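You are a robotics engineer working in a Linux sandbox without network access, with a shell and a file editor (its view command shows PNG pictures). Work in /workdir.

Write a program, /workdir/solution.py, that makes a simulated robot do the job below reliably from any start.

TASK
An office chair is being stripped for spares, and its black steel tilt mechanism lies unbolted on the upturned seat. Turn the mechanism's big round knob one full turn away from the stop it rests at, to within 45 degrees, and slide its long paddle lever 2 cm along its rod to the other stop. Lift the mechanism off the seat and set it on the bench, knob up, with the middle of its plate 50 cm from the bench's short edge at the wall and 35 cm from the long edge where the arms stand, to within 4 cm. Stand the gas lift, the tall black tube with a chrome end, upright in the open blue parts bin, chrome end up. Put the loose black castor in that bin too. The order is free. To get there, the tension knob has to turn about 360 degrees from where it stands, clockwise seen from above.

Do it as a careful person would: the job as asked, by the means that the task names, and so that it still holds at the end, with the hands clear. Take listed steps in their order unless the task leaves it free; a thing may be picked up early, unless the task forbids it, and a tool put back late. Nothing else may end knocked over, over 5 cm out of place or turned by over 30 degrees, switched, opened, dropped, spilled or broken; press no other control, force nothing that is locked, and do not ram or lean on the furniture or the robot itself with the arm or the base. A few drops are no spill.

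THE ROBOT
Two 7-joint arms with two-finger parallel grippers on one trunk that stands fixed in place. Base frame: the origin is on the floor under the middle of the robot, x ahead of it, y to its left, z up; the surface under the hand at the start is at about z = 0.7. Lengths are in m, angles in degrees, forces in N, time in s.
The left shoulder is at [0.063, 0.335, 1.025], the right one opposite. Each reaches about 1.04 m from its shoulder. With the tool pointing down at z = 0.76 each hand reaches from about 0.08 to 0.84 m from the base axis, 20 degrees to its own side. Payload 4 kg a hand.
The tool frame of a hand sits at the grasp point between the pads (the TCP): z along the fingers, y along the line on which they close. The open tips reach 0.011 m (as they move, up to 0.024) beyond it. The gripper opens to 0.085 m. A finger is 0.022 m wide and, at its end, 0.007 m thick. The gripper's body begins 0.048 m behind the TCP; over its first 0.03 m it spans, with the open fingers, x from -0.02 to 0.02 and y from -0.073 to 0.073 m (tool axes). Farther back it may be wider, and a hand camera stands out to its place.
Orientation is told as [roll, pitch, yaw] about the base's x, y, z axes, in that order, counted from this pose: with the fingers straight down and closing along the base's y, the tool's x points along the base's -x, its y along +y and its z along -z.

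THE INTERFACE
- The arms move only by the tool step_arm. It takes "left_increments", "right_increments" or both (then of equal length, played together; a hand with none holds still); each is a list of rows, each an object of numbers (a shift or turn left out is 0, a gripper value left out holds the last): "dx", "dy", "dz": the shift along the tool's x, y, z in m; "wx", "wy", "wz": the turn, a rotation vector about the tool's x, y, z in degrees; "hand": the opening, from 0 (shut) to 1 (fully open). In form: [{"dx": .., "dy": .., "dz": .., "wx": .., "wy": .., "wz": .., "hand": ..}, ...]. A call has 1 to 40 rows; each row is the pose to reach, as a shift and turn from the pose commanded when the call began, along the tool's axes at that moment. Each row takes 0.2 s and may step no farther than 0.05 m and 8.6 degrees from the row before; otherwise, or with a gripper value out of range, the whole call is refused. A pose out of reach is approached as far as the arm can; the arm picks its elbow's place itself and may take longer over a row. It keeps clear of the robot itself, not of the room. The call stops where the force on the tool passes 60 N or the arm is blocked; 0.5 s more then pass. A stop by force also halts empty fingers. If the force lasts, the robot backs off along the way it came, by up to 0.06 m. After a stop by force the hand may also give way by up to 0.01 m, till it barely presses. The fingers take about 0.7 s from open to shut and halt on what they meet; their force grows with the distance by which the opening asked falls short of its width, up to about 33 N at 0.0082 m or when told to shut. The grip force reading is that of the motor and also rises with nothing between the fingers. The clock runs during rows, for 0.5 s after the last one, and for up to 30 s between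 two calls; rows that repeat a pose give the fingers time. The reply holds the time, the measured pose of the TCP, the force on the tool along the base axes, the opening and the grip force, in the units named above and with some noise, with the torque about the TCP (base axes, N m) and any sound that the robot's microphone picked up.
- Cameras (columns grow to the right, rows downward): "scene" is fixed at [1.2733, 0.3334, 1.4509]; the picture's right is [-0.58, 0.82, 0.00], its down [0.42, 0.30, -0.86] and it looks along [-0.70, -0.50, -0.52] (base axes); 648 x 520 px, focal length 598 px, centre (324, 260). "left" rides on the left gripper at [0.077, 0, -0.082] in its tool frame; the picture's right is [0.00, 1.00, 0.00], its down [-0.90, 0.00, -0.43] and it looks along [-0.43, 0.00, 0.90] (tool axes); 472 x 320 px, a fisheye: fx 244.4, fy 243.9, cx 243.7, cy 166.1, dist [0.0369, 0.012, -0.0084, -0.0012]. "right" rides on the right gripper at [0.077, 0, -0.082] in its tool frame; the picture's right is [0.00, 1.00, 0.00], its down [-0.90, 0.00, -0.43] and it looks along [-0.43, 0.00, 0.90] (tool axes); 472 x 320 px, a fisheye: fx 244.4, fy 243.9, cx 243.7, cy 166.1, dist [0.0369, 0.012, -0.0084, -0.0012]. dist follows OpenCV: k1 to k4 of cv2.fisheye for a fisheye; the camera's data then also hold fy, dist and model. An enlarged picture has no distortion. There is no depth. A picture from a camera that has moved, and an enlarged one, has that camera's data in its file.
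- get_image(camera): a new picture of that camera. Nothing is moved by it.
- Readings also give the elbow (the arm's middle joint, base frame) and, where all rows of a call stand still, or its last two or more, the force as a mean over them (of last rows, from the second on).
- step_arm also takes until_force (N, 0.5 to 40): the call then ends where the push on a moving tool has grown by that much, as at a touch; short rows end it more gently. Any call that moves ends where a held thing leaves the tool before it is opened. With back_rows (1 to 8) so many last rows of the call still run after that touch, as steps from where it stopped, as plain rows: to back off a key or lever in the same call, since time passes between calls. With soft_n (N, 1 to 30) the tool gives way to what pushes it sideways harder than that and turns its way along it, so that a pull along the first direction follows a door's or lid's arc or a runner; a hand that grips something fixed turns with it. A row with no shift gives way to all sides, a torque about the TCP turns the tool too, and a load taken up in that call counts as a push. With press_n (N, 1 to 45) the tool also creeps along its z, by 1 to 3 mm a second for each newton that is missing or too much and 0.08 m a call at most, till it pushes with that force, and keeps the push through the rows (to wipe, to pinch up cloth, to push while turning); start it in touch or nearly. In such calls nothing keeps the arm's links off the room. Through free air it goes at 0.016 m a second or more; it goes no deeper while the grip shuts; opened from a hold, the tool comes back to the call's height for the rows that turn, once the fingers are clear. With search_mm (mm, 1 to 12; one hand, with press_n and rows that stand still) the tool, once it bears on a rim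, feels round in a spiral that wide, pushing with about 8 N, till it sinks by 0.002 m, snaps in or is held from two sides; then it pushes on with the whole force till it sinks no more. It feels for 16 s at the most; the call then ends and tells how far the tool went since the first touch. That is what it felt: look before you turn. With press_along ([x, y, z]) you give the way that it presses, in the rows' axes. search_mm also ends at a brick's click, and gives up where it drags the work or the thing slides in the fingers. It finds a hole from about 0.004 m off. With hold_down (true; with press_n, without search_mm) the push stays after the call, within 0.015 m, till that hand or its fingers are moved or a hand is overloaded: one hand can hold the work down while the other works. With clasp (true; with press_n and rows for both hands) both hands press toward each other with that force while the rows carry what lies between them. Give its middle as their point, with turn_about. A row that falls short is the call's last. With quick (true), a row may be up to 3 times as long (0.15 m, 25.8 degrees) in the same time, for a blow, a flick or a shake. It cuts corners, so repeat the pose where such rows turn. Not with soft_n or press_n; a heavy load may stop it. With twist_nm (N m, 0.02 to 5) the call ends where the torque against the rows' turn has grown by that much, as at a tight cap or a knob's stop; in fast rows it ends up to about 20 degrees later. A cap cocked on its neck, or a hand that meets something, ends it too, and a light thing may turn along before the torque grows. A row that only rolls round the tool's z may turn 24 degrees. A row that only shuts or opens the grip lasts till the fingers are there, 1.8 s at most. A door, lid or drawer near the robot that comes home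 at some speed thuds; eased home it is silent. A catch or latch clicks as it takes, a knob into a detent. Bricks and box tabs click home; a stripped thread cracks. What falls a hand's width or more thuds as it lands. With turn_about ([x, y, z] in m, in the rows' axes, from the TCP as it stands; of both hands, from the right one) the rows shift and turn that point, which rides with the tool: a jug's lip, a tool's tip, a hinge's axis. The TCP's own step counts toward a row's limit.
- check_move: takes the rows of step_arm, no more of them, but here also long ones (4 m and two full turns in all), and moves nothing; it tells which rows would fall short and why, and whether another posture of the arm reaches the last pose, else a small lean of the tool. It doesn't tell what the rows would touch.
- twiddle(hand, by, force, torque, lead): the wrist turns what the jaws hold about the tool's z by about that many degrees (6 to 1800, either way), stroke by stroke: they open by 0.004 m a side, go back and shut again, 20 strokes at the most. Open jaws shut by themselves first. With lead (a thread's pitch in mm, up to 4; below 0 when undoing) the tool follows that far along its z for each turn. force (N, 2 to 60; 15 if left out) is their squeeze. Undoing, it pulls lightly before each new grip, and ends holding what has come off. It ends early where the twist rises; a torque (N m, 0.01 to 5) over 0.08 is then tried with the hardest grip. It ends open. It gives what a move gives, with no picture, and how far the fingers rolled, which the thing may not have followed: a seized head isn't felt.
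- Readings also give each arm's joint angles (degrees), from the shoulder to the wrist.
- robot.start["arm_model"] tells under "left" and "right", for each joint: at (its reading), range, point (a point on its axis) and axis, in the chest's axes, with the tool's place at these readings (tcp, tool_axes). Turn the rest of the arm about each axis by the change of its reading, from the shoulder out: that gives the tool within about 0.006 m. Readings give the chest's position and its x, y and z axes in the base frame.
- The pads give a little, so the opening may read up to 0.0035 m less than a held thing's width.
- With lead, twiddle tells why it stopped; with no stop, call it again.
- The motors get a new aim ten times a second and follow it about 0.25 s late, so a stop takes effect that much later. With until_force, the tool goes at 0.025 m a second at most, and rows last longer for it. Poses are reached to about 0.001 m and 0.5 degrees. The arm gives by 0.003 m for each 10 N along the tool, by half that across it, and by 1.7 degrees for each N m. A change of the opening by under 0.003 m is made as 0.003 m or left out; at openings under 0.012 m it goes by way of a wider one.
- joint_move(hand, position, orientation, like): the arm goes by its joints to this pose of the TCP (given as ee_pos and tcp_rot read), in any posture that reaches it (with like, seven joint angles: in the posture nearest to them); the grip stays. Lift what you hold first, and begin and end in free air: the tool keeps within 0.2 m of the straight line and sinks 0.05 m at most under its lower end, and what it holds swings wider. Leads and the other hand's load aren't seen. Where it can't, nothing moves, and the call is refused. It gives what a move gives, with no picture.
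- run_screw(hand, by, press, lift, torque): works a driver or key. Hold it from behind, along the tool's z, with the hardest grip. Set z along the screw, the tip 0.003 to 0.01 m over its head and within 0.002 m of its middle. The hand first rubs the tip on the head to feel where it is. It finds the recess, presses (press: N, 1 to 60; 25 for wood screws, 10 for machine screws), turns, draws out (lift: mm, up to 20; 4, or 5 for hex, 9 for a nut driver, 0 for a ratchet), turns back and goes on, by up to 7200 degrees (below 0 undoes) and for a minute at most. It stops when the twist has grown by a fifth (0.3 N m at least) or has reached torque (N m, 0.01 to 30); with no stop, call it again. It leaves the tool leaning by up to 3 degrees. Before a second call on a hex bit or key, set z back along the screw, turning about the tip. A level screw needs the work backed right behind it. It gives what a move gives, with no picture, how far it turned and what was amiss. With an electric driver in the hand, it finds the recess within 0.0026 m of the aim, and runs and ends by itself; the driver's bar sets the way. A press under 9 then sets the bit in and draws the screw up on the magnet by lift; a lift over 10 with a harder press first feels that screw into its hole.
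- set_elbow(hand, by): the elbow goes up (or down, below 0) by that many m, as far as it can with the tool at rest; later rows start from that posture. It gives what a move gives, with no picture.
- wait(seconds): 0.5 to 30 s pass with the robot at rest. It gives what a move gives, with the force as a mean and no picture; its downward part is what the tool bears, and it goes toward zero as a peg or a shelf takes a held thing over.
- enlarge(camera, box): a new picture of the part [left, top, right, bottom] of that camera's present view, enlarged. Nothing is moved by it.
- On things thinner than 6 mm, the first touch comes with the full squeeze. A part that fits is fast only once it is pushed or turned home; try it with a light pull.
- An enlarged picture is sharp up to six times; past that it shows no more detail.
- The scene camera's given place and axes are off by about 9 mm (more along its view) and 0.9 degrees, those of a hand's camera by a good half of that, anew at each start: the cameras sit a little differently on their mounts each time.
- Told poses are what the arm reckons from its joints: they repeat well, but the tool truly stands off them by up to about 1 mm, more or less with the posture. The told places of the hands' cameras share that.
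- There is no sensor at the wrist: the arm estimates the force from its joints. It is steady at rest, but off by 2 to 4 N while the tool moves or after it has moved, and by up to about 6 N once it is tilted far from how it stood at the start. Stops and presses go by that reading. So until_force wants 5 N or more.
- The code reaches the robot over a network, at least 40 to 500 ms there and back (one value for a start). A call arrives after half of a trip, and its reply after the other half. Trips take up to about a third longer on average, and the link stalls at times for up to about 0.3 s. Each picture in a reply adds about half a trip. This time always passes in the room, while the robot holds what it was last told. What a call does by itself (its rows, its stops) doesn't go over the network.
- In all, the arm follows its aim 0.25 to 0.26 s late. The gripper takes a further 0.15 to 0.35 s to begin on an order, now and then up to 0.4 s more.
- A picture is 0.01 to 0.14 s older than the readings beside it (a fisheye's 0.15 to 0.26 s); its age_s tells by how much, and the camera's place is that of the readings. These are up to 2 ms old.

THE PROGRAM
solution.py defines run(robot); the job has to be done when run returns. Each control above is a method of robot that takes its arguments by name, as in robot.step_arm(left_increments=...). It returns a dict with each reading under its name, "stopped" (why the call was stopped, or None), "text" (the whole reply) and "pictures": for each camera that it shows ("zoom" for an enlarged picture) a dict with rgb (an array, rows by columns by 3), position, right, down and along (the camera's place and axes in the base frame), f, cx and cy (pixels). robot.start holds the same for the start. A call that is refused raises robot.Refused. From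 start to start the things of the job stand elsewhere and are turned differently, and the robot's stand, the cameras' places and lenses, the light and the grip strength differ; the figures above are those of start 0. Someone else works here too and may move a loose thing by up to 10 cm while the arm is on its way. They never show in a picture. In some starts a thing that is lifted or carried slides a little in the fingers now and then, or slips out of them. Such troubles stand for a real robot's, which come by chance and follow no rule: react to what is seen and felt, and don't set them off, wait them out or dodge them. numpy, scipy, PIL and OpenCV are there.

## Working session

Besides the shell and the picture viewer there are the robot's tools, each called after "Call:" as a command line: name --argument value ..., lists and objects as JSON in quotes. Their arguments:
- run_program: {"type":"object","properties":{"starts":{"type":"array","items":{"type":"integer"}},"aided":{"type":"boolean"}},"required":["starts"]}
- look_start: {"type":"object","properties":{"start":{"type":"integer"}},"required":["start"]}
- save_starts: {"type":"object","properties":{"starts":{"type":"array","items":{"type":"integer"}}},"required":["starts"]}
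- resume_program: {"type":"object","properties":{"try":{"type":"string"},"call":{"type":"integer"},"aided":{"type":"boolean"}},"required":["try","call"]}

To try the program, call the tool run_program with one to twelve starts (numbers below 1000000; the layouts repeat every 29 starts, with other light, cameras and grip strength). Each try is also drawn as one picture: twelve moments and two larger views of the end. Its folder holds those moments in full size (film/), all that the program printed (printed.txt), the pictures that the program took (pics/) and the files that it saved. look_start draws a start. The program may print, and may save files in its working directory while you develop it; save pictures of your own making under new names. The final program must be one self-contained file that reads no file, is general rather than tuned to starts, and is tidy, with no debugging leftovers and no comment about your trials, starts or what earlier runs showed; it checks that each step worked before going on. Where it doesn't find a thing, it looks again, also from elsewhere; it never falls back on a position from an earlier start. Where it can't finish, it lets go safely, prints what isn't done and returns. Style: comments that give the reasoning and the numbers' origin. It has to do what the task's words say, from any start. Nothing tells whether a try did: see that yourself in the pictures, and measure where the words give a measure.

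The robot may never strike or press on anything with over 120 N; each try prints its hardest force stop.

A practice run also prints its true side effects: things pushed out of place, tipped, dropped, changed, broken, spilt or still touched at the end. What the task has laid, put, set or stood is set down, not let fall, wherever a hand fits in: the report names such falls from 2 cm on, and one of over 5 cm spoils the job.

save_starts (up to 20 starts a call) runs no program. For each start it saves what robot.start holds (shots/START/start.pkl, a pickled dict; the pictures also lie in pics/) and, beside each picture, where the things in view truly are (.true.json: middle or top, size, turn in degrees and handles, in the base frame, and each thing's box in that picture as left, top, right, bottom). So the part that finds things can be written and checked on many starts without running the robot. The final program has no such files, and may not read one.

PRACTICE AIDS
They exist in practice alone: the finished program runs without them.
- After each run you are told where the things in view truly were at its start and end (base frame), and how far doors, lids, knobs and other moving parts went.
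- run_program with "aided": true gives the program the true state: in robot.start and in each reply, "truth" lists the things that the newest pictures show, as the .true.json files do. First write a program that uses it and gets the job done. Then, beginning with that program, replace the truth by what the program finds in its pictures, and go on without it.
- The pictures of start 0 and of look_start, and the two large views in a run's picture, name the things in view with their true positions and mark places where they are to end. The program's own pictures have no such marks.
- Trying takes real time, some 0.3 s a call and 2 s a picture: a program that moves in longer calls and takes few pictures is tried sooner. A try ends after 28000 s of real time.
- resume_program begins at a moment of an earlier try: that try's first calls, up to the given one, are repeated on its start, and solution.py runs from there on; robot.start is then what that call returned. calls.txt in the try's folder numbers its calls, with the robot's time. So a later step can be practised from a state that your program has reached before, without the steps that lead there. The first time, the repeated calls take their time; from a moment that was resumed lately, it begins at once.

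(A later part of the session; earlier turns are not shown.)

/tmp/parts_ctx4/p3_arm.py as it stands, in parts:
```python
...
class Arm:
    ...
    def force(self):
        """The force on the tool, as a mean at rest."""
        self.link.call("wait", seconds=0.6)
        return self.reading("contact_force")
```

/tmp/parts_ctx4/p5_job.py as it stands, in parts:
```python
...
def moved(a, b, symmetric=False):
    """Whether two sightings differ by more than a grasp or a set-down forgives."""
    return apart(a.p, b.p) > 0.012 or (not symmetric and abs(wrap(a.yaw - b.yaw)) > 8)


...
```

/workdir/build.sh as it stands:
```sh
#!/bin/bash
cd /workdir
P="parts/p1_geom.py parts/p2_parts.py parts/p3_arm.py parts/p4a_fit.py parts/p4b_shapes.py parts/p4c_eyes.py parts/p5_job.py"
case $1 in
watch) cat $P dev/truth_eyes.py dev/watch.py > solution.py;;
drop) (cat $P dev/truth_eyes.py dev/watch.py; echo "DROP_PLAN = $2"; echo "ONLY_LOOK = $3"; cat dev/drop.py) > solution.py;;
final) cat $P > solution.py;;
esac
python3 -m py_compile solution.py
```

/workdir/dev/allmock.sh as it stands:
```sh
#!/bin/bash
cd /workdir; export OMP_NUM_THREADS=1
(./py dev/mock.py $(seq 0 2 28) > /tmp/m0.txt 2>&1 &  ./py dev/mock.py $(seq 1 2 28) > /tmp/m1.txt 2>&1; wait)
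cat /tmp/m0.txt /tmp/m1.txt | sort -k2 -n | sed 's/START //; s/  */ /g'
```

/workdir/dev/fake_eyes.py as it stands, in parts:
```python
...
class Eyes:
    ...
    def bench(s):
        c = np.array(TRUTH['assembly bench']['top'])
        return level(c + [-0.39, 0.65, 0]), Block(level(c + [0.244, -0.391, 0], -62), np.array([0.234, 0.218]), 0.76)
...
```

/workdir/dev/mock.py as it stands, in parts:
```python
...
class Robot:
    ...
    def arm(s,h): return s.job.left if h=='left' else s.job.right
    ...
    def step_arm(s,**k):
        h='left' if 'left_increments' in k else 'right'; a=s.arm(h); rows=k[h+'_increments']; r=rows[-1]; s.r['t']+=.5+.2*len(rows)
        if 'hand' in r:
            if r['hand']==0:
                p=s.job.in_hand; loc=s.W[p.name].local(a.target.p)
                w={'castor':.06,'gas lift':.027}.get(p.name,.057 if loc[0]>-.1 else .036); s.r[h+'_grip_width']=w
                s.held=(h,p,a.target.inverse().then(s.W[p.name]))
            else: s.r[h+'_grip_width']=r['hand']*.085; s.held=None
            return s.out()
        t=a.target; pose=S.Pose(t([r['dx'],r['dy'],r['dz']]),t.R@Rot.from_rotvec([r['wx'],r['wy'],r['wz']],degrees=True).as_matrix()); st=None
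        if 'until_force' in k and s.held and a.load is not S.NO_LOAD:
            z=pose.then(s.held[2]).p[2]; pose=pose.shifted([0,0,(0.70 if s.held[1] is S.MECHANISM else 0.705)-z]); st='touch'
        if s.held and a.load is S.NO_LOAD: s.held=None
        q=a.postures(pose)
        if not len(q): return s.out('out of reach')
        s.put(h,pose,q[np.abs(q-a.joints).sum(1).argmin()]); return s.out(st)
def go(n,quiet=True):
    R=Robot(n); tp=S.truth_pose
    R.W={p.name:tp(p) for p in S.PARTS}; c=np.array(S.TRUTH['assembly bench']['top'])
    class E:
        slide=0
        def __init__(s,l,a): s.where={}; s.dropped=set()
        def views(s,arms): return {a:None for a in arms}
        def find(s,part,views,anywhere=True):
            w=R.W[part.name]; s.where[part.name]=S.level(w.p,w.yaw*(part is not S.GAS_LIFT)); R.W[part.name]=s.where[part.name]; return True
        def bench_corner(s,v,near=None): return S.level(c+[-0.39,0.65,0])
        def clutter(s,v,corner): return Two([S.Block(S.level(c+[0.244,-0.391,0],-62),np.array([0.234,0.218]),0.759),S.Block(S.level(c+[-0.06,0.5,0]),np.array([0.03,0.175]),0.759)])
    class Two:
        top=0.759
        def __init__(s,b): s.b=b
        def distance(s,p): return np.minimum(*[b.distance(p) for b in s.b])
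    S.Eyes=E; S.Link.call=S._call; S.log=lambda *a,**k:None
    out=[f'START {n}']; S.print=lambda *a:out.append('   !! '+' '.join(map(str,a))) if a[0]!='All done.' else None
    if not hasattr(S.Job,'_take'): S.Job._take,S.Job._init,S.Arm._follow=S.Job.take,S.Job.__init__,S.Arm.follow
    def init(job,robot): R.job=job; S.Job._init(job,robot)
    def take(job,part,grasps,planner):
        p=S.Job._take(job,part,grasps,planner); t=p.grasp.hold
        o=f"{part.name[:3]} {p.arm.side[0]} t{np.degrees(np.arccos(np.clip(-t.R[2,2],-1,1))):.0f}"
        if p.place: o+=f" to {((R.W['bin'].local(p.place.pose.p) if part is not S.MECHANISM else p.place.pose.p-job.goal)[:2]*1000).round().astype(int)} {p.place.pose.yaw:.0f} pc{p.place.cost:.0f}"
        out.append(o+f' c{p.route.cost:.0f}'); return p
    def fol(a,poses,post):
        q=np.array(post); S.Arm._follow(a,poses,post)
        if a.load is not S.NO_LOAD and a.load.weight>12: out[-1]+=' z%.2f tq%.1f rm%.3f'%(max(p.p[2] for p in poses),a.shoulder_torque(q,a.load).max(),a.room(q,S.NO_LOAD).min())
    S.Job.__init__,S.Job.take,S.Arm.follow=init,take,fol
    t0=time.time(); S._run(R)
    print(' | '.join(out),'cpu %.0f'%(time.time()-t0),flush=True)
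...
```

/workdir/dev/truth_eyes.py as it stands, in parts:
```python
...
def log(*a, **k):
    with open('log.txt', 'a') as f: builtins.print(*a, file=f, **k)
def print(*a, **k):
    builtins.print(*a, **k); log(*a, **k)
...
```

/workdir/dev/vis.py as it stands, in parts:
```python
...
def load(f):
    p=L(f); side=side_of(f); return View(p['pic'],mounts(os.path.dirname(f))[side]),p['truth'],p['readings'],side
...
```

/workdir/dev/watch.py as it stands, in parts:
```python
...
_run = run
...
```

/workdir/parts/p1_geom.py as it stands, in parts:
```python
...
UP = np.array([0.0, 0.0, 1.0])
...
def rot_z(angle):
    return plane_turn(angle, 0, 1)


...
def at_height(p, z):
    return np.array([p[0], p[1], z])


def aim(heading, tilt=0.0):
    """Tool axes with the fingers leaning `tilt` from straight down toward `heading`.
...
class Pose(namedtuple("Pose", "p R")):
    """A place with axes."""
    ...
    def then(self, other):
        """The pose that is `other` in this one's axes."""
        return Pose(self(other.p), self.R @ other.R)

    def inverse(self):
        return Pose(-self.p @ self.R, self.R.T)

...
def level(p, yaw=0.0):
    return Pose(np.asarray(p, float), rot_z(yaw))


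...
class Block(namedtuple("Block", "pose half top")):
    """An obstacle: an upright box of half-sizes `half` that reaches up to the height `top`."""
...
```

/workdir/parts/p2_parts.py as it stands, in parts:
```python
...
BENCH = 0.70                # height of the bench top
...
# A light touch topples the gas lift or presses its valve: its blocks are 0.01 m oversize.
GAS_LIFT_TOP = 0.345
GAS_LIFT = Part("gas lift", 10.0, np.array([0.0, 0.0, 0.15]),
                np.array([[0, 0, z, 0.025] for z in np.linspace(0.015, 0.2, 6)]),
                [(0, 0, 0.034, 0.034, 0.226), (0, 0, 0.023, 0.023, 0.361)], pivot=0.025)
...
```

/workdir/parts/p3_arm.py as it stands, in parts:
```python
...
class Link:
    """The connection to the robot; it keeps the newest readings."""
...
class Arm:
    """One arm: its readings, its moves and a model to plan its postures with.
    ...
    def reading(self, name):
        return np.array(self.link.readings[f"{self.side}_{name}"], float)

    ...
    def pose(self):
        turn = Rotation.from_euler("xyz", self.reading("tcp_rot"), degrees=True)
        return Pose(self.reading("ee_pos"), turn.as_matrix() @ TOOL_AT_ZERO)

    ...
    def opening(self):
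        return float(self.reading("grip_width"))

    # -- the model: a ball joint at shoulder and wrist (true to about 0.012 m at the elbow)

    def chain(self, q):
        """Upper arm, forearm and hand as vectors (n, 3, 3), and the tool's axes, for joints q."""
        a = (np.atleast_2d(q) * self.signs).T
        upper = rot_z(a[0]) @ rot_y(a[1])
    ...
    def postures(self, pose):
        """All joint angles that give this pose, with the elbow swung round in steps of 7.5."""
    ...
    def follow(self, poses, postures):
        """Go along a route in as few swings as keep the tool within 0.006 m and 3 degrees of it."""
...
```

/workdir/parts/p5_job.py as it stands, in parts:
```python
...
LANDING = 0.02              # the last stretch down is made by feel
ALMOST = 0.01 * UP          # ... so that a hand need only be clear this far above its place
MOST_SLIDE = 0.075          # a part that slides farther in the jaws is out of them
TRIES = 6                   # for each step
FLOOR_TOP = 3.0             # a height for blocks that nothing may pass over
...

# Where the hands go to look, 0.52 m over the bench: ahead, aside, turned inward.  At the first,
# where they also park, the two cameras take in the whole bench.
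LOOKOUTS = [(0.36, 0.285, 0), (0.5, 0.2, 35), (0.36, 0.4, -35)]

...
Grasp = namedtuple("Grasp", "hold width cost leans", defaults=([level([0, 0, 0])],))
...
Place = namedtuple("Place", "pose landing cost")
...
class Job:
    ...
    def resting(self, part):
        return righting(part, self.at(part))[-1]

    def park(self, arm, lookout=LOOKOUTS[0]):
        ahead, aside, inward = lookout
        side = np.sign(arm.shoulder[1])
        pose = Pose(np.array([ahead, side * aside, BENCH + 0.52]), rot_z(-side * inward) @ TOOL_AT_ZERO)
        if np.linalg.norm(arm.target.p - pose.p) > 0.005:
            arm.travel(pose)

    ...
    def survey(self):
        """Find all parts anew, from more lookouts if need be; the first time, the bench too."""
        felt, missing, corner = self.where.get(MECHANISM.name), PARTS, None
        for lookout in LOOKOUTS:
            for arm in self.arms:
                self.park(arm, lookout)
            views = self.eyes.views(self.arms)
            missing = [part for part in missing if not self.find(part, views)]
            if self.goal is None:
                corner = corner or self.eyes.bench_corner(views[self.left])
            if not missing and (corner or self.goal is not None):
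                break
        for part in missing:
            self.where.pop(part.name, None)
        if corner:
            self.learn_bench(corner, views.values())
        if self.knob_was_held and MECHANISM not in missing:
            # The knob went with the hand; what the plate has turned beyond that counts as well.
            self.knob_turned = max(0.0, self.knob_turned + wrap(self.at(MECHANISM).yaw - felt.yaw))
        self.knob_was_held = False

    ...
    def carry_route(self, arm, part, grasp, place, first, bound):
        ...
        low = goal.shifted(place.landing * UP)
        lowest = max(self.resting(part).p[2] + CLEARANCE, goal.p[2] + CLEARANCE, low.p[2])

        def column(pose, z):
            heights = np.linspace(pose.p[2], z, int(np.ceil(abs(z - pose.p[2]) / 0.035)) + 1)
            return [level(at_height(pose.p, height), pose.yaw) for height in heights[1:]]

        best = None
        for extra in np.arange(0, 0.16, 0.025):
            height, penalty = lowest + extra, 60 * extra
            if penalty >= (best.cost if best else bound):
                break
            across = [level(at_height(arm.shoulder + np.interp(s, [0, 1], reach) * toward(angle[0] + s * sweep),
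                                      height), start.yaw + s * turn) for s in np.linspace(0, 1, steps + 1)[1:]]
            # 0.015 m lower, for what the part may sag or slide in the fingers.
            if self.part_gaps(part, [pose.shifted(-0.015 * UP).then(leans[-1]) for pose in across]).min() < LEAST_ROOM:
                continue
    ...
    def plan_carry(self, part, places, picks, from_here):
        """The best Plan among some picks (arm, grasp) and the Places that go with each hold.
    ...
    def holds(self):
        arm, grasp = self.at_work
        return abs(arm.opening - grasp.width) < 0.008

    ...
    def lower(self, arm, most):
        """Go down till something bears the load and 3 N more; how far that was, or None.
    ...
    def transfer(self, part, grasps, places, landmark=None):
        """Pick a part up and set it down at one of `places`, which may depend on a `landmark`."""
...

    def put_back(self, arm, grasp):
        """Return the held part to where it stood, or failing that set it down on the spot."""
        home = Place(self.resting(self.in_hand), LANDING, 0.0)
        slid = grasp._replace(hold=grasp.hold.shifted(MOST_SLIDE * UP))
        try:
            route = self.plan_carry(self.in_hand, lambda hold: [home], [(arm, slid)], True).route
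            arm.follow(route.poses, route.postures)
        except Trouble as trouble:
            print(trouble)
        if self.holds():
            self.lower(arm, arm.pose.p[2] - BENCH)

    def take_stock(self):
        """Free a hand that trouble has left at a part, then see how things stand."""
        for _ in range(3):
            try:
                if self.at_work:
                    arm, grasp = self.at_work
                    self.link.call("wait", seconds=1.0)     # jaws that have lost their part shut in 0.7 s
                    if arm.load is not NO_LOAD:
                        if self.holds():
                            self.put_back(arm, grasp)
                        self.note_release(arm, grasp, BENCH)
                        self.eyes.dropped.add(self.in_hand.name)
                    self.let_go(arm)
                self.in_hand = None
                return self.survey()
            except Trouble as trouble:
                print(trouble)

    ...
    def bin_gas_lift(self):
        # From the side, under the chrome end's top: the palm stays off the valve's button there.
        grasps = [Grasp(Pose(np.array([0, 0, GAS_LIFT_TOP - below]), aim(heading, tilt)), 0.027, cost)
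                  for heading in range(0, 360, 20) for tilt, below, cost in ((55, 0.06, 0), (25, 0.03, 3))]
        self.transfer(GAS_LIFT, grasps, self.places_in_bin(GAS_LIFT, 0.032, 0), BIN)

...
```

```bash
cd /workdir && cat > dev/slips.py <<'E'
import sys,re,glob
for d in sorted(sum([glob.glob(g) for g in sys.argv[1:]],[])):
    try: L=open(d+'/log.txt').read().split('\n')
    except: continue
    t0=None; out=[]; n={}
    for i,l in enumerate(L):
        m=re.match(r'\s+(\d+)\s+([\d.]+) (\w+) (\w) \[(.*?)\].* w ([\d.]+) ([\d.]+) q \[.*?\] ?(.*)',l)
        if not m: continue
        t=float(m[2]); z=float(m[5].split(',')[2]); w=float(m[6]); f=float(m[7])
        if m[3]=='step_' and f>15 and w>0.01 and (t0 is None): t0,z0,w0=t,z,w
        elif t0 is not None and 'left the tool' in m[8]:
            out.append(f'w{w0:.3f} f{f:.0f} dt{t-t0:.1f} dz{z-z0:.3f}'); t0=None
        elif t0 is not None and f<5: t0=None
    if out: print(d[5:],out)
E
./py dev/slips.py 'runs/01[2-9]*'; ls runs | cut -c1-3 | uniq -c | tr '\n' ' '
```

```text
013_start10 ['w0.057 f2 dt5.7 dz0.056']
014_start0 ['w0.026 f23 dt1.6 dz0.108']
015_start41 ['w0.026 f26 dt3.1 dz0.180']
015_start43 ['w0.057 f2 dt16.4 dz0.067', 'w0.026 f27 dt1.9 dz0.092']
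015_start48 ['w0.026 f28 dt1.7 dz0.114']
015_start50 ['w0.057 f21 dt2.1 dz0.036']
016_start55 ['w0.056 f2 dt7.1 dz0.123', 'w0.026 f26 dt1.8 dz0.090']
016_start56 ['w0.057 f2 dt14.2 dz0.073', 'w0.026 f27 dt3.2 dz0.183']
016_start59 ['w0.056 f22 dt7.7 dz0.123']
016_start61 ['w0.057 f20 dt1.9 dz0.043', 'w0.057 f27 dt18.3 dz-0.024']
016_start76 ['w0.056 f2 dt23.5 dz0.125']
018_start71 ['w0.026 f33 dt1.5 dz0.093']
019_start65 ['w0.057 f2 dt4.0 dz0.052']
019_start66 ['w0.057 f0 dt31.5 dz0.072', 'w0.026 f28 dt1.7 dz0.096', 'w0.026 f26 dt3.3 dz0.184']
019_start68 ['w0.057 f2 dt6.7 dz0.122']
      1 002       1 004       1 005       1 006       1 007       1 008       2 009       6 010       1 011       8 012       8 013       2 014      12 015      12 016       1 017      10 018       6 019 
```

```bash
cd /workdir && for n in 63 65 66 67 68 72; do echo "== $n"; grep -A7 "STAGED DROP" runs/019_start$n/log.txt | grep -E "STAGED|truth" | cut -c1-170; done; grep -B14 -A25 "sliding out" runs/019_start68/log.txt | cut -c1-200 | sed 's/T \[[^]]*\] //; s/q \[[^]]*\]//' | head -44
```

```text
== 63
STAGED DROP tilt mechanism 7 of 16 0.007
        truth {'mech': (0.733, 0.088, 0.767, -50.0, 15), 'knob': (3.2,), 'bin': (0.439, -0.122, 0.762, -95.0, 0), 'cas': (0.452, -0.109, 0.731, -157.0, 90)}
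STAGED DROP gas lift 1 of 6 0.004
        truth {'gas': (0.498, -0.245, 0.873, 131.0, 0)}
== 65
STAGED DROP gas lift 3 of 7 0.011
        truth {'gas': (0.417, -0.296, 0.873, -75.0, 2)}
        truth {'gas': (0.411, -0.294, 0.873, -75.0, 1)}
        truth {'gas': (0.409, -0.297, 0.873, -75.0, 0)}
== 66
STAGED DROP tilt mechanism 6 of 13 0.004
        truth {'mech': (0.795, 0.078, 0.773, -62.0, 20), 'knob': (4.2,), 'lever': (0.0019,)}
== 67
STAGED DROP tilt mechanism 10 of 18 0.006
        truth {'mech': (0.695, 0.111, 0.733, -46.0, 0), 'knob': (2.7,), 'lever': (0.0014,)}
STAGED DROP gas lift 3 of 7 0.004
        truth {'gas': (0.372, -0.25, 0.998, -91.0, 2)}
        truth {'gas': (0.37, -0.251, 0.998, -91.0, 3)}
== 68
STAGED DROP gas lift 1 of 6 0.003
        truth {'gas': (0.476, -0.336, 0.872, -94.0, 0)}
== 72
STAGED DROP tilt mechanism 6 of 12 0.006
        truth {'mech': (0.79, 0.078, 0.772, -62.0, 20), 'knob': (8.1,), 'lever': (0.0024,)}
STAGED DROP gas lift 3 of 8 0.002
        truth {'gas': (0.504, -0.183, 0.998, -58.0, 1)}
        truth {'gas': (0.502, -0.183, 0.998, -58.0, 2)}
   47  134.3 joint r [0.6822, -0.0095, 0.8164] [2, 34, -128] F [0.1, 0.7, -0.2] w 0.0851 0.0  
   48  137.2 joint r [0.8061, -0.1069, 0.9175] [0, 65, 167] F [-1.4, -1.3, -0.8] w 0.0851 0.0  
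   49  138.4 wait r [0.8061, -0.1068, 0.917] [0, 65, 167] F [-1.1, -1.4, -0.6] w 0.0851 0.1  
      fit tilt mechanism p018_right n9 score 0.43 seen 0.56 e [0 1 0] -1
      fit tilt mechanism p018_right n1 score 0.44 seen 0.56 e [0 1 0] -1
    FIND tilt mechanism any=0 n=1 e [0 1 0] -1 cpu 2.8 slide 0.0000/0.0
   51  156.7 joint r [0.8101, -0.1057, 0.9177] [-1, 65, 165] F [0.0, -0.9, -0.8] w 0.0851 0.1  
   52  158.8 joint r [0.8144, -0.1052, 0.9175] [0, 65, 165] F [-1.8, -1.2, -0.2] w 0.0851 0.1  
   53  160.4 joint r [0.8344, -0.1101, 0.8864] [0, 65, 165] F [-2.1, -0.8, 0.4] w 0.0851 0.1  
   54  161.6 joint r [0.8528, -0.1152, 0.8558] [0, 65, 165] F [-1.8, -1.2, 1.0] w 0.0851 0.1  
   55  162.8 joint r [0.8721, -0.1204, 0.8251] [0, 65, 165] F [-2.2, -0.5, 0.8] w 0.0851 0.0  
   56  165.2 step_ r [0.8714, -0.1206, 0.8249] [0, 65, 165] F [-2.1, -0.2, 0.7] w 0.0573 37.6  
   57  168.1 joint r [0.87, -0.1284, 0.8498] [-16, 64, 150] F [0.7, 1.2, 1.8] w 0.0528 37.2  
        truth {'mech': (0.871, -0.181, 0.791, -90.0, 1), 'knob': (1.5,)}
Trying to set the tilt mechanism at its place on the bench: what the right hand holds is sliding out
   58  169.8 wait r [0.8699, -0.1284, 0.8498] [-16, 64, 150] F [0.3, 1.1, 1.8] w 0.0528 37.3  
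   59  170.8 joint r [0.8699, -0.1285, 0.8498] [-16, 64, 150] F [0.0, 1.2, 1.9] w 0.0528 37.0  
   60  171.9 joint r [0.8698, -0.1307, 0.8583] [-19, 64, 148] F [-1.9, -0.2, -15.2] w 0.0528 36.4  
        truth {'mech': (0.871, -0.182, 0.799, -90.0, 0)}
   61  174.7 joint r [0.8583, -0.1699, 0.896] [-40, 58, 129] F [-0.3, 0.0, -13.0] w 0.0528 36.6  
        truth {'mech': (0.863, -0.209, 0.828, -90.0, 12)}
   62  177.5 joint r [0.8584, -0.1701, 1.0113] [-41, 58, 129] F [-0.3, -1.1, -14.5] w 0.0528 36.8  
        truth {'mech': (0.863, -0.208, 0.943, -90.0, 12)}
   63  178.5 joint r [0.8568, -0.1779, 1.0115] [-41, 58, 129] F [-0.7, -0.2, -13.8] w 0.0528 36.3  
        truth {'mech': (0.861, -0.216, 0.943, -90.0, 12)}
   64  180.1 joint r [0.8558, -0.1782, 0.9761] [-41, 58, 129] F [-1.1, 0.0, -12.2] w 0.0528 36.3  
        truth {'mech': (0.86, -0.217, 0.907, -90.0, 12)}
   65  184.6 joint r [0.8716, -0.1203, 0.9198] [0, 65, 165] F [-1.4, -1.8, -13.5] w 0.0528 36.4  
        truth {'mech': (0.872, -0.179, 0.867, -89.0, 8)}
   66  189.6 step_ r [0.8725, -0.1208, 0.8565] [-1, 66, 163] F [-2.2, -2.1, -8.2] w 0.0525 35.3  stopped in row 21 (right hand): the force on the t
        truth {'mech': (0.873, -0.178, 0.801, -90.0, 6)}
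   67  192.3 step_ r [0.8724, -0.1199, 0.8524] [0, 65, 164] F [-0.5, -0.7, 1.2] w 0.0688 0.1  
        truth {'mech': (0.875, -0.178, 0.791, -90.0, 1)}
   68  193.7 joint r [0.8147, -0.1051, 0.9484] [-2, 66, 163] F [-0.9, -2.2, 0.0] w 0.0688 0.1  
   69  195.0 step_ r [0.8149, -0.105, 0.9484] [-2, 66, 163] F [-0.9, -2.1, 0.1] w 0.0848 0.1  
STEP survey cpu 64 knob 0
   70  203.4 joint r [0.3598, -0.2853, 1.2192] [0, 0, 0] F [0.9, -1.0, 0.1] w 0.0848 0.1  
   71  204.6 wait r [0.3599, -0.2854, 1.2192] [0, 0, 0] F [1.0, -1.0, 0.0] w 0.0848 0.0  
      fit bin p019_left n2 score 0.46 seen 1.00 e [-4 -1  0] -1
      fit bin p020_right n2 score 0.47 seen 1.00 e [-6  0  0] 0
```

```bash
cd /workdir && cat > dev/mover.py <<'E'
import sys,re,glob,numpy as np
for d in sorted(sum([glob.glob(g) for g in sys.argv[1:]],[])):
    try: L=open(d+'/log.txt').read().split('\n')
    except: continue
    last={}; force={'l':0,'r':0}; prev=0; line=''
    for l in L:
        m=re.match(r'\s+(\d+)\s+([\d.]+) (\w+) (\w) .* w ([\d.]+) ([\d.]+) q',l)
        if m: prev=max(force.values()); force[m[4]]=float(m[6]); line=l[:22]
        if l.startswith('        truth'):
            for k,v in eval(l[14:]).items():
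                if len(v)>1:
                    if k in last and np.hypot(v[0]-last[k][0],v[1]-last[k][1])>0.012 and max(prev,*force.values())<1.5: print(d[5:],line,k,last[k],v)
                    last[k]=v
E
./py dev/mover.py 'runs/01[2-9]*' | cut -c1-150 | head -30
```

```text
012_start2    37   93.9 step_ r [ bin (0.438, -0.141, 0.762, -118.0, 0) (0.454, -0.151, 0.762, -117.0, 0)
012_start2    37   93.9 step_ r [ cas (0.441, -0.122, 0.731, 143.0, 90) (0.456, -0.131, 0.731, 144.0, 90)
```

```bash
cd /workdir && cat > /tmp/a.py <<'E'
import sys; sys.path.insert(0,'/workdir'); sys.path.insert(0,'/workdir/dev')
import numpy as np, solution as S, mock as M
R=M.Robot(0); S.Link.call=S._call
L=S.Link(R); obs=lambda: S.STAND+[S.Block(S.level([0,0,0]),np.array([2.,2.]),.7)]
arms=[S.Arm(L,s,obs) for s in ('left','right')]; arms[0].other,arms[1].other=arms[1],arms[0]
for ahead,aside,h,inw,tilt in [(.36,.285,.52,0,0),(.5,.2,.52,35,0),(.5,.2,.45,35,0),(.36,.4,.52,-35,0),(.36,.4,.52,35,0),(.55,.35,.45,40,0),(.6,.4,.45,60,0),(.45,.15,.45,0,0),(.45,.15,.45,-35,0),(.55,.4,.47,60,0),(.55,.4,.5,60,0),(.4,.15,.5,-30,0)]:
    o=[]
    for a in arms:
        side=np.sign(a.shoulder[1]); p=S.Pose(np.array([ahead,side*aside,.7+h]),S.rot_z(-side*inw)@S.TOOL_AT_ZERO)
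        q=a.postures(p); o.append((len(q), np.abs(q[:,5]).min().round() if len(q) else None))
    print(ahead,aside,h,inw,o)
print(arms[0].limits)
E
./py /tmp/a.py
```

```text
0.36 0.285 0.52 0 [(13, np.float64(106.0)), (13, np.float64(106.0))]
0.5 0.2 0.52 35 [(0, None), (0, None)]
0.5 0.2 0.45 35 [(23, np.float64(97.0)), (23, np.float64(97.0))]
0.36 0.4 0.52 -35 [(14, np.float64(106.0)), (14, np.float64(106.0))]
0.36 0.4 0.52 35 [(17, np.float64(106.0)), (17, np.float64(106.0))]
0.55 0.35 0.45 40 [(27, np.float64(100.0)), (27, np.float64(100.0))]
0.6 0.4 0.45 60 [(19, np.float64(107.0)), (19, np.float64(107.0))]
0.45 0.15 0.45 0 [(24, np.float64(96.0)), (24, np.float64(96.0))]
0.45 0.15 0.45 -35 [(29, np.float64(96.0)), (29, np.float64(96.0))]
0.55 0.4 0.47 60 [(23, np.float64(105.0)), (23, np.float64(105.0))]
0.55 0.4 0.5 60 [(0, None), (0, None)]
0.4 0.15 0.5 -30 [(21, np.float64(103.0)), (21, np.float64(103.0))]
[[-169.  169.]
 [-120.  120.]
 [-169.  169.]
 [   8.  139.]
 [-169.  169.]
 [-111.  111.]
 [-169.  169.]]
```

```bash
cd /workdir && cp -r parts /tmp/parts_ctx7a && python3 - <<'E'
p='parts/p5_job.py'; s=open(p).read()
def rep(a,b):
    global s
    assert s.count(a)==1,a
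    s=s.replace(a,b)
rep('''MOST_SLIDE = 0.075          # a part that slides farther in the jaws is out of them
''','')
rep('''# Where the hands go to look, 0.52 m over the bench: ahead, aside, turned inward.  At the first,
# where they also park, the two cameras take in the whole bench.
LOOKOUTS = [(0.36, 0.285, 0), (0.5, 0.2, 35), (0.36, 0.4, -35)]''',
'''# Where the hands go to look: ahead, aside, above the bench, turned inward.  At the first, where
# they also park, the two cameras take in the whole bench.
LOOKOUTS = [(0.36, 0.285, 0.52, 0), (0.55, 0.35, 0.46, 50), (0.45, 0.17, 0.46, -35)]''')
rep('''        ahead, aside, inward = lookout''','''        ahead, aside, above, inward = lookout''')
rep('''side * aside, BENCH + 0.52]''','''side * aside, BENCH + above]''')
rep('''            for arm in self.arms:
                self.park(arm, lookout)
''','''            for arm in self.arms:
                try:
                    self.park(arm, lookout)
                except Trouble as trouble:      # that hand looks from where it is
                    print(trouble)
''')
old=s[s.index("    def put_back("):s.index("    def take_stock(")]
rep(old,'''    def put_back(self, arm, grasp):
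        """Return a part that may hang by its very top to where it stood, or else set it down on the spot."""
        part, now = self.in_hand, arm.target.then(grasp.hold.inverse())
        home = Place(self.resting(part), LANDING, 0.0)
        slid = grasp._replace(hold=Pose(at_height(grasp.hold.p, max(top for *_, top in part.blocks)), grasp.hold.R))
        try:
            if moved(now, home.pose, shift=0.02):
                route = self.plan_carry(part, lambda hold: [home], [(arm, slid)], True).route
                arm.follow(route.poses, route.postures)
        except Trouble as trouble:
            print(trouble)
        if not arm.is_empty:
            self.lower(arm, arm.pose.p[2] - BENCH)

''')
rep('''                        if self.holds():
                            self.put_back''','''                        if not arm.is_empty:
                            self.put_back''')
old=s[s.index("        # From the side, under the chrome"):s.index("        self.transfer(GAS_LIFT")]
rep(old,'''        # By the tube, just above the centre of mass, with a hand so flat that its camera clears
        # the chrome end; else by that end, with the palm off the valve's button on top of it.
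        grasps = [Grasp(Pose(height * UP, aim(heading, tilt)), width, cost) for heading in range(0, 360, 20)
                  for height, tilt, width, cost in ((0.19, 75, 0.049, 0), (0.285, 55, 0.027, 6), (0.315, 25, 0.027, 9))]
''')
open(p,'w').write(s)
p='parts/p3_arm.py'; s=open(p).read()
rep('''        return float(self.reading("grip_width"))
''','''        return float(self.reading("grip_width"))

    @property
    def is_empty(self):
        """Whether jaws that were told to shut have done so."""
        return self.opening < 0.004
''')
open(p,'w').write(s)
p='parts/p2_parts.py'; s=open(p).read()
rep('''GAS_LIFT_TOP = 0.345
''','')
rep('''np.array([[0, 0, z, 0.025] for z in np.linspace(0.015, 0.2, 6)]),''','''np.array([[0, 0, z, 0.025] for z in np.linspace(0.015, 0.335, 9)]),''')
open(p,'w').write(s)
p='dev/mock.py'; s=open(p).read()
rep("w={'castor':.06,'gas lift':.027}","w={'castor':.06,'gas lift':.027 if loc[2]>.22 else .049}")
rep("    t0=time.time(); S._run(R)","""    if os.environ.get('ONLY'):
        t0=time.time(); job=S.Job(R); job.take_stock(); R.W['castor']=R.W['bin'].then(S.level([-.02,.015,.005],30)); R.W['tilt mechanism']=S.level(job.goal,60); job.take_stock(); job.bin_gas_lift(); job.take_stock()
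    else: t0=time.time(); S._run(R)""")
rep("import sys,","import os,sys,")
rep("if a.load is not S.NO_LOAD and a.load.weight>12:","if a.load is not S.NO_LOAD and a.load.weight>5:")
open(p,'w').write(s)
E
grep -n GAS_LIFT_TOP parts/*.py dev/*.py | head; ./build.sh watch && time ONLY=1 dev/allmock.sh | cut -c1-200
```

```text
0 | gas r t75 to [ 60 -25] 6 pc11 c4 z1.07 tq22.0 rm0.078 cpu 5
1 | gas r t75 to [ 60 -25] 9 pc11 c4 z1.07 tq20.1 rm0.060 cpu 6
2 | gas r t75 to [ 60 -25] -8 pc11 c4 z1.07 tq21.6 rm0.072 cpu 7
3 | gas r t75 to [ 60 -25] 17 pc11 c4 z1.07 tq20.8 rm0.059 cpu 7
4 | gas r t75 to [ 60 -25] -8 pc11 c4 z1.07 tq19.6 rm0.061 cpu 7
5 | gas r t75 to [ 60 -25] -6 pc11 c4 z1.07 tq20.9 rm0.064 cpu 7
6 | gas r t75 to [ 60 -25] 10 pc11 c4 z1.07 tq20.5 rm0.084 cpu 6
7 | gas r t75 to [ 60 -25] 13 pc11 c4 z1.07 tq19.3 rm0.095 cpu 6
8 | gas r t75 to [ 60 -25] 13 pc11 c4 z1.07 tq20.0 rm0.061 cpu 6
9 | gas r t75 to [ 60 -25] -9 pc11 c4 z1.07 tq21.3 rm0.048 cpu 6
10 | gas r t75 to [ 60 -25] 4 pc11 c4 z1.07 tq23.0 rm0.106 cpu 7
11 | gas r t75 to [ 60 -25] 9 pc11 c4 z1.07 tq19.3 rm0.061 cpu 6
12 | gas r t75 to [ 60 -25] -6 pc11 c4 z1.07 tq20.8 rm0.059 cpu 6
13 | gas r t75 to [ 60 -25] 9 pc11 c4 z1.07 tq23.3 rm0.067 cpu 6
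14 | gas r t75 to [ 60 -25] 11 pc11 c4 z1.07 tq22.3 rm0.061 cpu 8
15 | gas r t75 to [ 60 -25] -1 pc11 c4 z1.07 tq17.8 rm0.082 cpu 6
16 | gas r t75 to [ 60 -25] 4 pc11 c4 z1.07 tq22.0 rm0.080 cpu 6
17 | gas r t75 to [ 60 -25] 9 pc11 c4 z1.07 tq26.8 rm0.091 cpu 7
18 | gas r t75 to [ 60 -25] -8 pc11 c4 z1.07 tq17.1 rm0.064 cpu 6
19 | gas r t75 to [ 60 -25] 8 pc11 c4 z1.07 tq21.2 rm0.076 cpu 7
20 | gas r t75 to [ 60 -25] -7 pc11 c4 z1.07 tq19.0 rm0.085 cpu 6
21 | gas r t75 to [ 60 -25] 9 pc11 c4 z1.07 tq15.5 rm0.062 cpu 6
22 | gas r t75 to [ 60 -25] 3 pc11 c4 z1.07 tq21.4 rm0.073 cpu 6
23 | gas r t75 to [ 60 -25] -8 pc11 c4 z1.07 tq21.6 rm0.056 cpu 7
24 | gas r t75 to [ 60 -25] 1 pc11 c4 z1.07 tq20.5 rm0.086 cpu 6
25 | gas r t75 to [ 60 -25] 1 pc11 c4 z1.07 tq16.7 rm0.048 cpu 5
26 | gas r t75 to [ 60 -25] 17 pc11 c4 z1.07 tq22.4 rm0.072 cpu 6
27 | gas r t75 to [ 60 -25] 9 pc11 c4 z1.07 tq20.4 rm0.079 cpu 6
28 | gas r t75 to [ 60 -25] -0 pc11 c4 z1.07 tq21.7 rm0.089 cpu 6
real	1m33.951s
user	3m0.868s
sys	0m0.759s
```

```bash
cd /workdir && sed -i 's/for extra in np.arange(0, 0.16, 0.025):/for extra in np.arange(0, 0.17, 0.02):/' parts/p5_job.py && ./build.sh watch
```

```text
(no output)
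```

Call:
run_program --starts '[41,43,48,55,56,66,71,0]' --aided true

```text
start 41: the program ran to its end; ended at 485 s after 173 calls; force stops 0; side effects: none; picture: runs/020_start41/film.png
truly, at the start (base frame, m): tension knob middle [0.824, -0.172, 0.823], turned to 0.0 degrees (shut 0.0, open 720.0); tilt lock lever middle [0.626, -0.262, 0.776], slid to 0.0 (shut 0.0, open 0.02); tilt mechanism middle [0.824, -0.227, 0.792], turned -90.0 degrees; assembly bench top [0.588, 0.15, 0.7], turned -90.0 degrees; spare gas lift middle [0.344, -0.406, 0.872], turned 23.0 degrees; blue parts bin middle [0.386, -0.18, 0.762], turned -96.0 degrees; spare castor middle [0.356, 0.103, 0.727], turned -90.0 degrees; valve button of the spare gas lift middle [0.344, -0.406, 1.049], slid to -0.0 (shut 0.0, open 0.003); spare castor wheel middle [0.388, 0.1, 0.727], turned to 0.0 degrees (shut 0.0, open 360.0)
truly, at the end (base frame, m): tension knob middle [0.506, 0.324, 0.764], turned to 357.4 degrees (shut 0.0, open 720.0); tilt lock lever middle [0.504, 0.087, 0.721], slid to 0.02 (shut 0.0, open 0.02); tilt mechanism middle [0.557, 0.302, 0.733], turned -23.0 degrees; assembly bench top [0.588, 0.15, 0.7], turned -90.0 degrees; spare gas lift middle [0.332, -0.157, 0.876], turned 13.0 degrees; blue parts bin middle [0.386, -0.18, 0.762], turned -96.0 degrees; spare castor middle [0.397, -0.198, 0.731], turned -17.0 degrees; valve button of the spare gas lift middle [0.332, -0.157, 1.052], slid to -0.0 (shut 0.0, open 0.003)
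truly, parts that move: tension knob turns from 0 (shut) to 720 (open) degrees: 0 at the start, 0 to 357.4 on the way, 357.4 at the end; tilt lock lever slides from 0 (shut) to 20 (open) mm: 0 at the start, 0 to 20 on the way, 20 at the end; valve button of the spare gas lift slides from 0 (shut) to 3 (open) mm: -0 at the start, -0 to -0 on the way, -0 at the end; spare castor wheel turns from 0 (shut) to 360 (open) degrees: 0 at the start, -0.3 to 0.8 on the way, 0.8 at the end
Trying to stand the gas lift in the bin: the right arm stopped short: stopped (right hand): the held thing left the tool; the commanded pose is now the measured one
All done.

start 43: the program ran to its end; ended at 689 s after 222 calls; force stops 0; side effects: none; picture: runs/020_start43/film.png
truly, at the start (base frame, m): tension knob middle [0.874, -0.122, 0.823], turned to 0.0 degrees (shut 0.0, open 720.0); tilt lock lever middle [0.676, -0.212, 0.776], slid to 0.0 (shut 0.0, open 0.02); tilt mechanism middle [0.874, -0.177, 0.792], turned -90.0 degrees; assembly bench top [0.638, 0.2, 0.7], turned -90.0 degrees; spare gas lift middle [0.512, -0.286, 0.872], turned -55.0 degrees; blue parts bin middle [0.414, -0.088, 0.762], turned -179.0 degrees; spare castor middle [0.406, 0.153, 0.727], turned -90.0 degrees; valve button of the spare gas lift middle [0.512, -0.286, 1.049], slid to -0.0 (shut 0.0, open 0.003)
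truly, at the end (base frame, m): tension knob middle [0.611, 0.397, 0.764], turned to 363.1 degrees (shut 0.0, open 720.0); tilt lock lever middle [0.382, 0.337, 0.721], slid to 0.02 (shut 0.0, open 0.02); tilt mechanism middle [0.603, 0.342, 0.733], turned -98.0 degrees; assembly bench top [0.638, 0.2, 0.7], turned -90.0 degrees; spare gas lift middle [0.418, -0.013, 0.876], turned -41.0 degrees; blue parts bin middle [0.414, -0.088, 0.762], turned -179.0 degrees; spare castor middle [0.396, -0.093, 0.731], turned -101.0 degrees; valve button of the spare gas lift middle [0.418, -0.013, 1.052], slid to -0.0 (shut 0.0, open 0.003)
truly, parts that move: tension knob turns from 0 (shut) to 720 (open) degrees: 0 at the start, 0 to 363.2 on the way, 363.1 at the end; tilt lock lever slides from 0 (shut) to 20 (open) mm: 0 at the start, 0 to 20 on the way, 20 at the end; valve button of the spare gas lift slides from 0 (shut) to 3 (open) mm: -0 at the start, -0 to -0 on the way, -0 at the end; spare castor wheel turns from 0 (shut) to 360 (open) degrees: 0 at the start, 0 to 0.4 on the way, 0.4 at the end
Trying to set the tilt mechanism at its place on the bench: the right arm stopped short: stopped (right hand): the held thing left the tool; the commanded pose is now the measured one
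Trying to set the tilt mechanism at its place on the bench: the tilt mechanism is no longer where it was
Trying to stand the gas lift in the bin: the right arm stopped short: stopped (right hand): the held thing left the tool; the commanded pose is now the measured one
All done.

start 48: the program ran to its end; ended at 536 s after 182 calls; force stops 0; side effects: none; picture: runs/020_start48/film.png
truly, at the start (base frame, m): tension knob middle [0.924, -0.172, 0.823], turned to 0.0 degrees (shut 0.0, open 720.0); tilt lock lever middle [0.726, -0.262, 0.776], slid to 0.0 (shut 0.0, open 0.02); tilt mechanism middle [0.924, -0.227, 0.792], turned -90.0 degrees; assembly bench top [0.688, 0.15, 0.7], turned -90.0 degrees; spare gas lift middle [0.517, -0.402, 0.872], turned 4.0 degrees; blue parts bin middle [0.462, -0.224, 0.762], turned -2.0 degrees; spare castor middle [0.456, 0.103, 0.727], turned -90.0 degrees; valve button of the spare gas lift middle [0.517, -0.402, 1.049], slid to -0.0 (shut 0.0, open 0.003); spare castor wheel middle [0.488, 0.1, 0.727], turned to 0.0 degrees (shut 0.0, open 360.0)
truly, at the end (base frame, m): tension knob middle [0.605, 0.337, 0.764], turned to 357.4 degrees (shut 0.0, open 720.0); tilt lock lever middle [0.554, 0.106, 0.721], slid to 0.02 (shut 0.0, open 0.02); tilt mechanism middle [0.65, 0.305, 0.733], turned -35.0 degrees; assembly bench top [0.688, 0.15, 0.7], turned -90.0 degrees; spare gas lift middle [0.482, -0.181, 0.876], turned 7.0 degrees; blue parts bin middle [0.462, -0.224, 0.762], turned -2.0 degrees; spare castor middle [0.438, -0.241, 0.731], turned -100.0 degrees; valve button of the spare gas lift middle [0.482, -0.181, 1.052], slid to -0.0 (shut 0.0, open 0.003)
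truly, parts that move: tension knob turns from 0 (shut) to 720 (open) degrees: 0 at the start, 0 to 357.4 on the way, 357.4 at the end; tilt lock lever slides from 0 (shut) to 20 (open) mm: 0 at the start, 0 to 20 on the way, 20 at the end; valve button of the spare gas lift slides from 0 (shut) to 3 (open) mm: -0 at the start, -0 to -0 on the way, -0 at the end; spare castor wheel turns from 0 (shut) to 360 (open) degrees: 0 at the start, -3.1 to 0 on the way, -2.3 at the end
Trying to set the tilt mechanism at its place on the bench: the right arm stopped short: stopped (right hand): the held thing left the tool; the commanded pose is now the measured one
All done.

start 55: the program ran to its end; ended at 455 s after 184 calls; force stops 0; side effects: none; picture: runs/020_start55/film.png
truly, at the start (base frame, m): tension knob middle [0.824, -0.072, 0.823], turned to 0.0 degrees (shut 0.0, open 720.0); tilt lock lever middle [0.626, -0.162, 0.776], slid to 0.0 (shut 0.0, open 0.02); tilt mechanism middle [0.824, -0.127, 0.792], turned -90.0 degrees; assembly bench top [0.588, 0.25, 0.7], turned -90.0 degrees; spare gas lift middle [0.417, -0.345, 0.872], turned -113.0 degrees; blue parts bin middle [0.298, -0.026, 0.762], turned -12.0 degrees; spare castor middle [0.356, 0.203, 0.727], turned -90.0 degrees; valve button of the spare gas lift middle [0.417, -0.345, 1.049], slid to -0.0 (shut 0.0, open 0.003); spare castor wheel middle [0.388, 0.2, 0.727], turned to 0.0 degrees (shut 0.0, open 360.0)
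truly, at the end (base frame, m): tension knob middle [0.505, 0.426, 0.764], turned to 357.2 degrees (shut 0.0, open 720.0); tilt lock lever middle [0.512, 0.189, 0.721], slid to 0.02 (shut 0.0, open 0.02); tilt mechanism middle [0.557, 0.406, 0.733], turned -21.0 degrees; assembly bench top [0.588, 0.25, 0.7], turned -90.0 degrees; spare gas lift middle [0.328, 0.034, 0.876], turned -116.0 degrees; blue parts bin middle [0.298, -0.026, 0.762], turned -12.0 degrees; spare castor middle [0.277, -0.024, 0.731], turned -113.0 degrees; valve button of the spare gas lift middle [0.329, 0.034, 1.052], slid to -0.0 (shut 0.0, open 0.003)
truly, parts that move: tension knob turns from 0 (shut) to 720 (open) degrees: 0 at the start, 0 to 357.2 on the way, 357.2 at the end; tilt lock lever slides from 0 (shut) to 20 (open) mm: 0 at the start, 0 to 20 on the way, 20 at the end; valve button of the spare gas lift slides from 0 (shut) to 3 (open) mm: -0 at the start, -0 to -0 on the way, -0 at the end; spare castor wheel turns from 0 (shut) to 360 (open) degrees: 0 at the start, 0 to 0.2 on the way, 0.2 at the end
All done.

start 56: the program ran to its end; ended at 570 s after 210 calls; force stops 0; side effects: tilt plate was dropped, not set down; tilt mechanism was let fall 7 cm into its place; picture: runs/020_start56/film.png
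truly, at the start (base frame, m): tension knob middle [0.874, -0.072, 0.823], turned to 0.0 degrees (shut 0.0, open 720.0); tilt lock lever middle [0.676, -0.162, 0.776], slid to 0.0 (shut 0.0, open 0.02); tilt mechanism middle [0.874, -0.127, 0.792], turned -90.0 degrees; assembly bench top [0.638, 0.25, 0.7], turned -90.0 degrees; spare gas lift middle [0.461, -0.333, 0.872], turned -112.0 degrees; blue parts bin middle [0.41, -0.128, 0.762], turned -1.0 degrees; spare castor middle [0.406, 0.203, 0.727], turned -90.0 degrees; valve button of the spare gas lift middle [0.461, -0.333, 1.049], slid to -0.0 (shut 0.0, open 0.003)
truly, at the end (base frame, m): tension knob middle [0.58, 0.445, 0.764], turned to 362.5 degrees (shut 0.0, open 720.0); tilt lock lever middle [0.422, 0.268, 0.721], slid to 0.02 (shut 0.0, open 0.02); tilt mechanism middle [0.603, 0.395, 0.733], turned -64.0 degrees; assembly bench top [0.638, 0.25, 0.7], turned -90.0 degrees; spare gas lift middle [0.438, -0.193, 0.876], turned -103.0 degrees; blue parts bin middle [0.41, -0.128, 0.762], turned -1.0 degrees; spare castor middle [0.398, -0.12, 0.731], turned -81.0 degrees; valve button of the spare gas lift middle [0.438, -0.193, 1.052], slid to -0.0 (shut 0.0, open 0.003)
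truly, parts that move: tension knob turns from 0 (shut) to 720 (open) degrees: 0 at the start, 0 to 362.5 on the way, 362.5 at the end; tilt lock lever slides from 0 (shut) to 20 (open) mm: 0 at the start, 0 to 20 on the way, 20 at the end; valve button of the spare gas lift slides from 0 (shut) to 3 (open) mm: -0 at the start, -0 to -0 on the way, -0 at the end; spare castor wheel turns from 0 (shut) to 360 (open) degrees: 0 at the start, -0.2 to 0 on the way, -0.2 at the end
Trying to set the tilt mechanism at its place on the bench: the left arm stopped short: stopped (left hand): the held thing left the tool; the commanded pose is now the measured one
All done.

start 66: the program ran to its end; ended at 569 s after 207 calls; force stops 0; side effects: none; picture: runs/020_start66/film.png
truly, at the start (base frame, m): tension knob middle [0.874, -0.122, 0.823], turned to 0.0 degrees (shut 0.0, open 720.0); tilt lock lever middle [0.676, -0.212, 0.776], slid to 0.0 (shut 0.0, open 0.02); tilt mechanism middle [0.874, -0.177, 0.792], turned -90.0 degrees; assembly bench top [0.638, 0.2, 0.7], turned -90.0 degrees; spare gas lift middle [0.438, -0.299, 0.872], turned 168.0 degrees; blue parts bin middle [0.372, -0.085, 0.762], turned -57.0 degrees; spare castor middle [0.406, 0.153, 0.727], turned -90.0 degrees; valve button of the spare gas lift middle [0.438, -0.299, 1.049], slid to -0.0 (shut 0.0, open 0.003); spare castor wheel middle [0.438, 0.15, 0.727], turned to 0.0 degrees (shut 0.0, open 360.0)
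truly, at the end (base frame, m): tension knob middle [0.577, 0.39, 0.764], turned to 364.8 degrees (shut 0.0, open 720.0); tilt lock lever middle [0.433, 0.201, 0.721], slid to 0.02 (shut 0.0, open 0.02); tilt mechanism middle [0.604, 0.342, 0.733], turned -60.0 degrees; assembly bench top [0.638, 0.2, 0.7], turned -90.0 degrees; spare gas lift middle [0.33, -0.14, 0.876], turned 162.0 degrees; blue parts bin middle [0.372, -0.085, 0.762], turned -57.0 degrees; spare castor middle [0.365, -0.072, 0.731], turned -116.0 degrees; valve button of the spare gas lift middle [0.33, -0.14, 1.052], slid to -0.0 (shut 0.0, open 0.003)
truly, parts that move: tension knob turns from 0 (shut) to 720 (open) degrees: 0 at the start, 0 to 364.8 on the way, 364.8 at the end; tilt lock lever slides from 0 (shut) to 20 (open) mm: 0 at the start, 0 to 20 on the way, 20 at the end; valve button of the spare gas lift slides from 0 (shut) to 3 (open) mm: -0 at the start, -0 to -0 on the way, -0 at the end; spare castor wheel turns from 0 (shut) to 360 (open) degrees: 0 at the start, -1 to 0.1 on the way, -1 at the end
Trying to set the tilt mechanism at its place on the bench: the left arm stopped short: stopped (left hand): the held thing left the tool; the commanded pose is now the measured one
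Trying to stand the gas lift in the bin: the right arm is refused every way to [ 0.45 -0.36  0.98]
All done.

start 71: the program ran to its end; ended at 475 s after 189 calls; force stops 0; side effects: none; picture: runs/020_start71/film.png
truly, at the start (base frame, m): tension knob middle [0.874, -0.072, 0.823], turned to 0.0 degrees (shut 0.0, open 720.0); tilt lock lever middle [0.676, -0.162, 0.776], slid to 0.0 (shut 0.0, open 0.02); tilt mechanism middle [0.874, -0.127, 0.792], turned -90.0 degrees; assembly bench top [0.638, 0.25, 0.7], turned -90.0 degrees; spare gas lift middle [0.432, -0.377, 0.872], turned 162.0 degrees; blue parts bin middle [0.349, 0.012, 0.762], turned -61.0 degrees; spare castor middle [0.406, 0.203, 0.727], turned -90.0 degrees; valve button of the spare gas lift middle [0.432, -0.377, 1.049], slid to -0.0 (shut 0.0, open 0.003)
truly, at the end (base frame, m): tension knob middle [0.559, 0.433, 0.764], turned to 362.2 degrees (shut 0.0, open 720.0); tilt lock lever middle [0.521, 0.2, 0.721], slid to 0.02 (shut 0.0, open 0.02); tilt mechanism middle [0.606, 0.404, 0.733], turned -32.0 degrees; assembly bench top [0.638, 0.25, 0.7], turned -90.0 degrees; spare gas lift middle [0.415, 0.027, 0.876], turned 171.0 degrees; blue parts bin middle [0.349, 0.012, 0.762], turned -61.0 degrees; spare castor middle [0.307, -0.001, 0.731], turned -81.0 degrees; valve button of the spare gas lift middle [0.415, 0.027, 1.052], slid to -0.0 (shut 0.0, open 0.003)
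truly, parts that move: tension knob turns from 0 (shut) to 720 (open) degrees: 0 at the start, 0 to 362.2 on the way, 362.2 at the end; tilt lock lever slides from 0 (shut) to 20 (open) mm: 0 at the start, 0 to 20 on the way, 20 at the end; valve button of the spare gas lift slides from 0 (shut) to 3 (open) mm: -0 at the start, -0 to -0 on the way, -0 at the end; spare castor wheel turns from 0 (shut) to 360 (open) degrees: 0 at the start, 0 to 2.8 on the way, 2.5 at the end
Trying to stand the gas lift in the bin: the right arm finds no free way
All done.

start 0: the program ran to its end; ended at 395 s after 147 calls; force stops 0; side effects: none; picture: runs/020_start0/film.png
truly, at the start (base frame, m): tension knob middle [0.874, -0.172, 0.823], turned to 0.0 degrees (shut 0.0, open 720.0); tilt lock lever middle [0.676, -0.262, 0.776], slid to 0.0 (shut 0.0, open 0.02); tilt mechanism middle [0.874, -0.227, 0.792], turned -90.0 degrees; assembly bench top [0.638, 0.15, 0.7], turned -90.0 degrees; spare gas lift middle [0.389, -0.407, 0.872], turned 117.0 degrees; blue parts bin middle [0.376, -0.154, 0.762], turned -84.0 degrees; spare castor middle [0.406, 0.103, 0.727], turned -90.0 degrees; valve button of the spare gas lift middle [0.389, -0.407, 1.049], slid to -0.0 (shut 0.0, open 0.003)
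truly, at the end (base frame, m): tension knob middle [0.549, 0.324, 0.764], turned to 362.4 degrees (shut 0.0, open 720.0); tilt lock lever middle [0.542, 0.088, 0.721], slid to 0.02 (shut 0.0, open 0.02); tilt mechanism middle [0.599, 0.302, 0.733], turned -24.0 degrees; assembly bench top [0.638, 0.15, 0.7], turned -90.0 degrees; spare gas lift middle [0.314, -0.149, 0.876], turned 123.0 degrees; blue parts bin middle [0.376, -0.154, 0.762], turned -84.0 degrees; spare castor middle [0.38, -0.146, 0.731], turned -142.0 degrees; valve button of the spare gas lift middle [0.314, -0.149, 1.052], slid to -0.0 (shut 0.0, open 0.003)
truly, parts that move: tension knob turns from 0 (shut) to 720 (open) degrees: 0 at the start, 0 to 362.4 on the way, 362.4 at the end; tilt lock lever slides from 0 (shut) to 20 (open) mm: 0 at the start, 0 to 20 on the way, 20 at the end; valve button of the spare gas lift slides from 0 (shut) to 3 (open) mm: -0 at the start, -0 to -0 on the way, -0 at the end; spare castor wheel turns from 0 (shut) to 360 (open) degrees: 0 at the start, -0.2 to 0.3 on the way, -0.2 at the end
All done.
```

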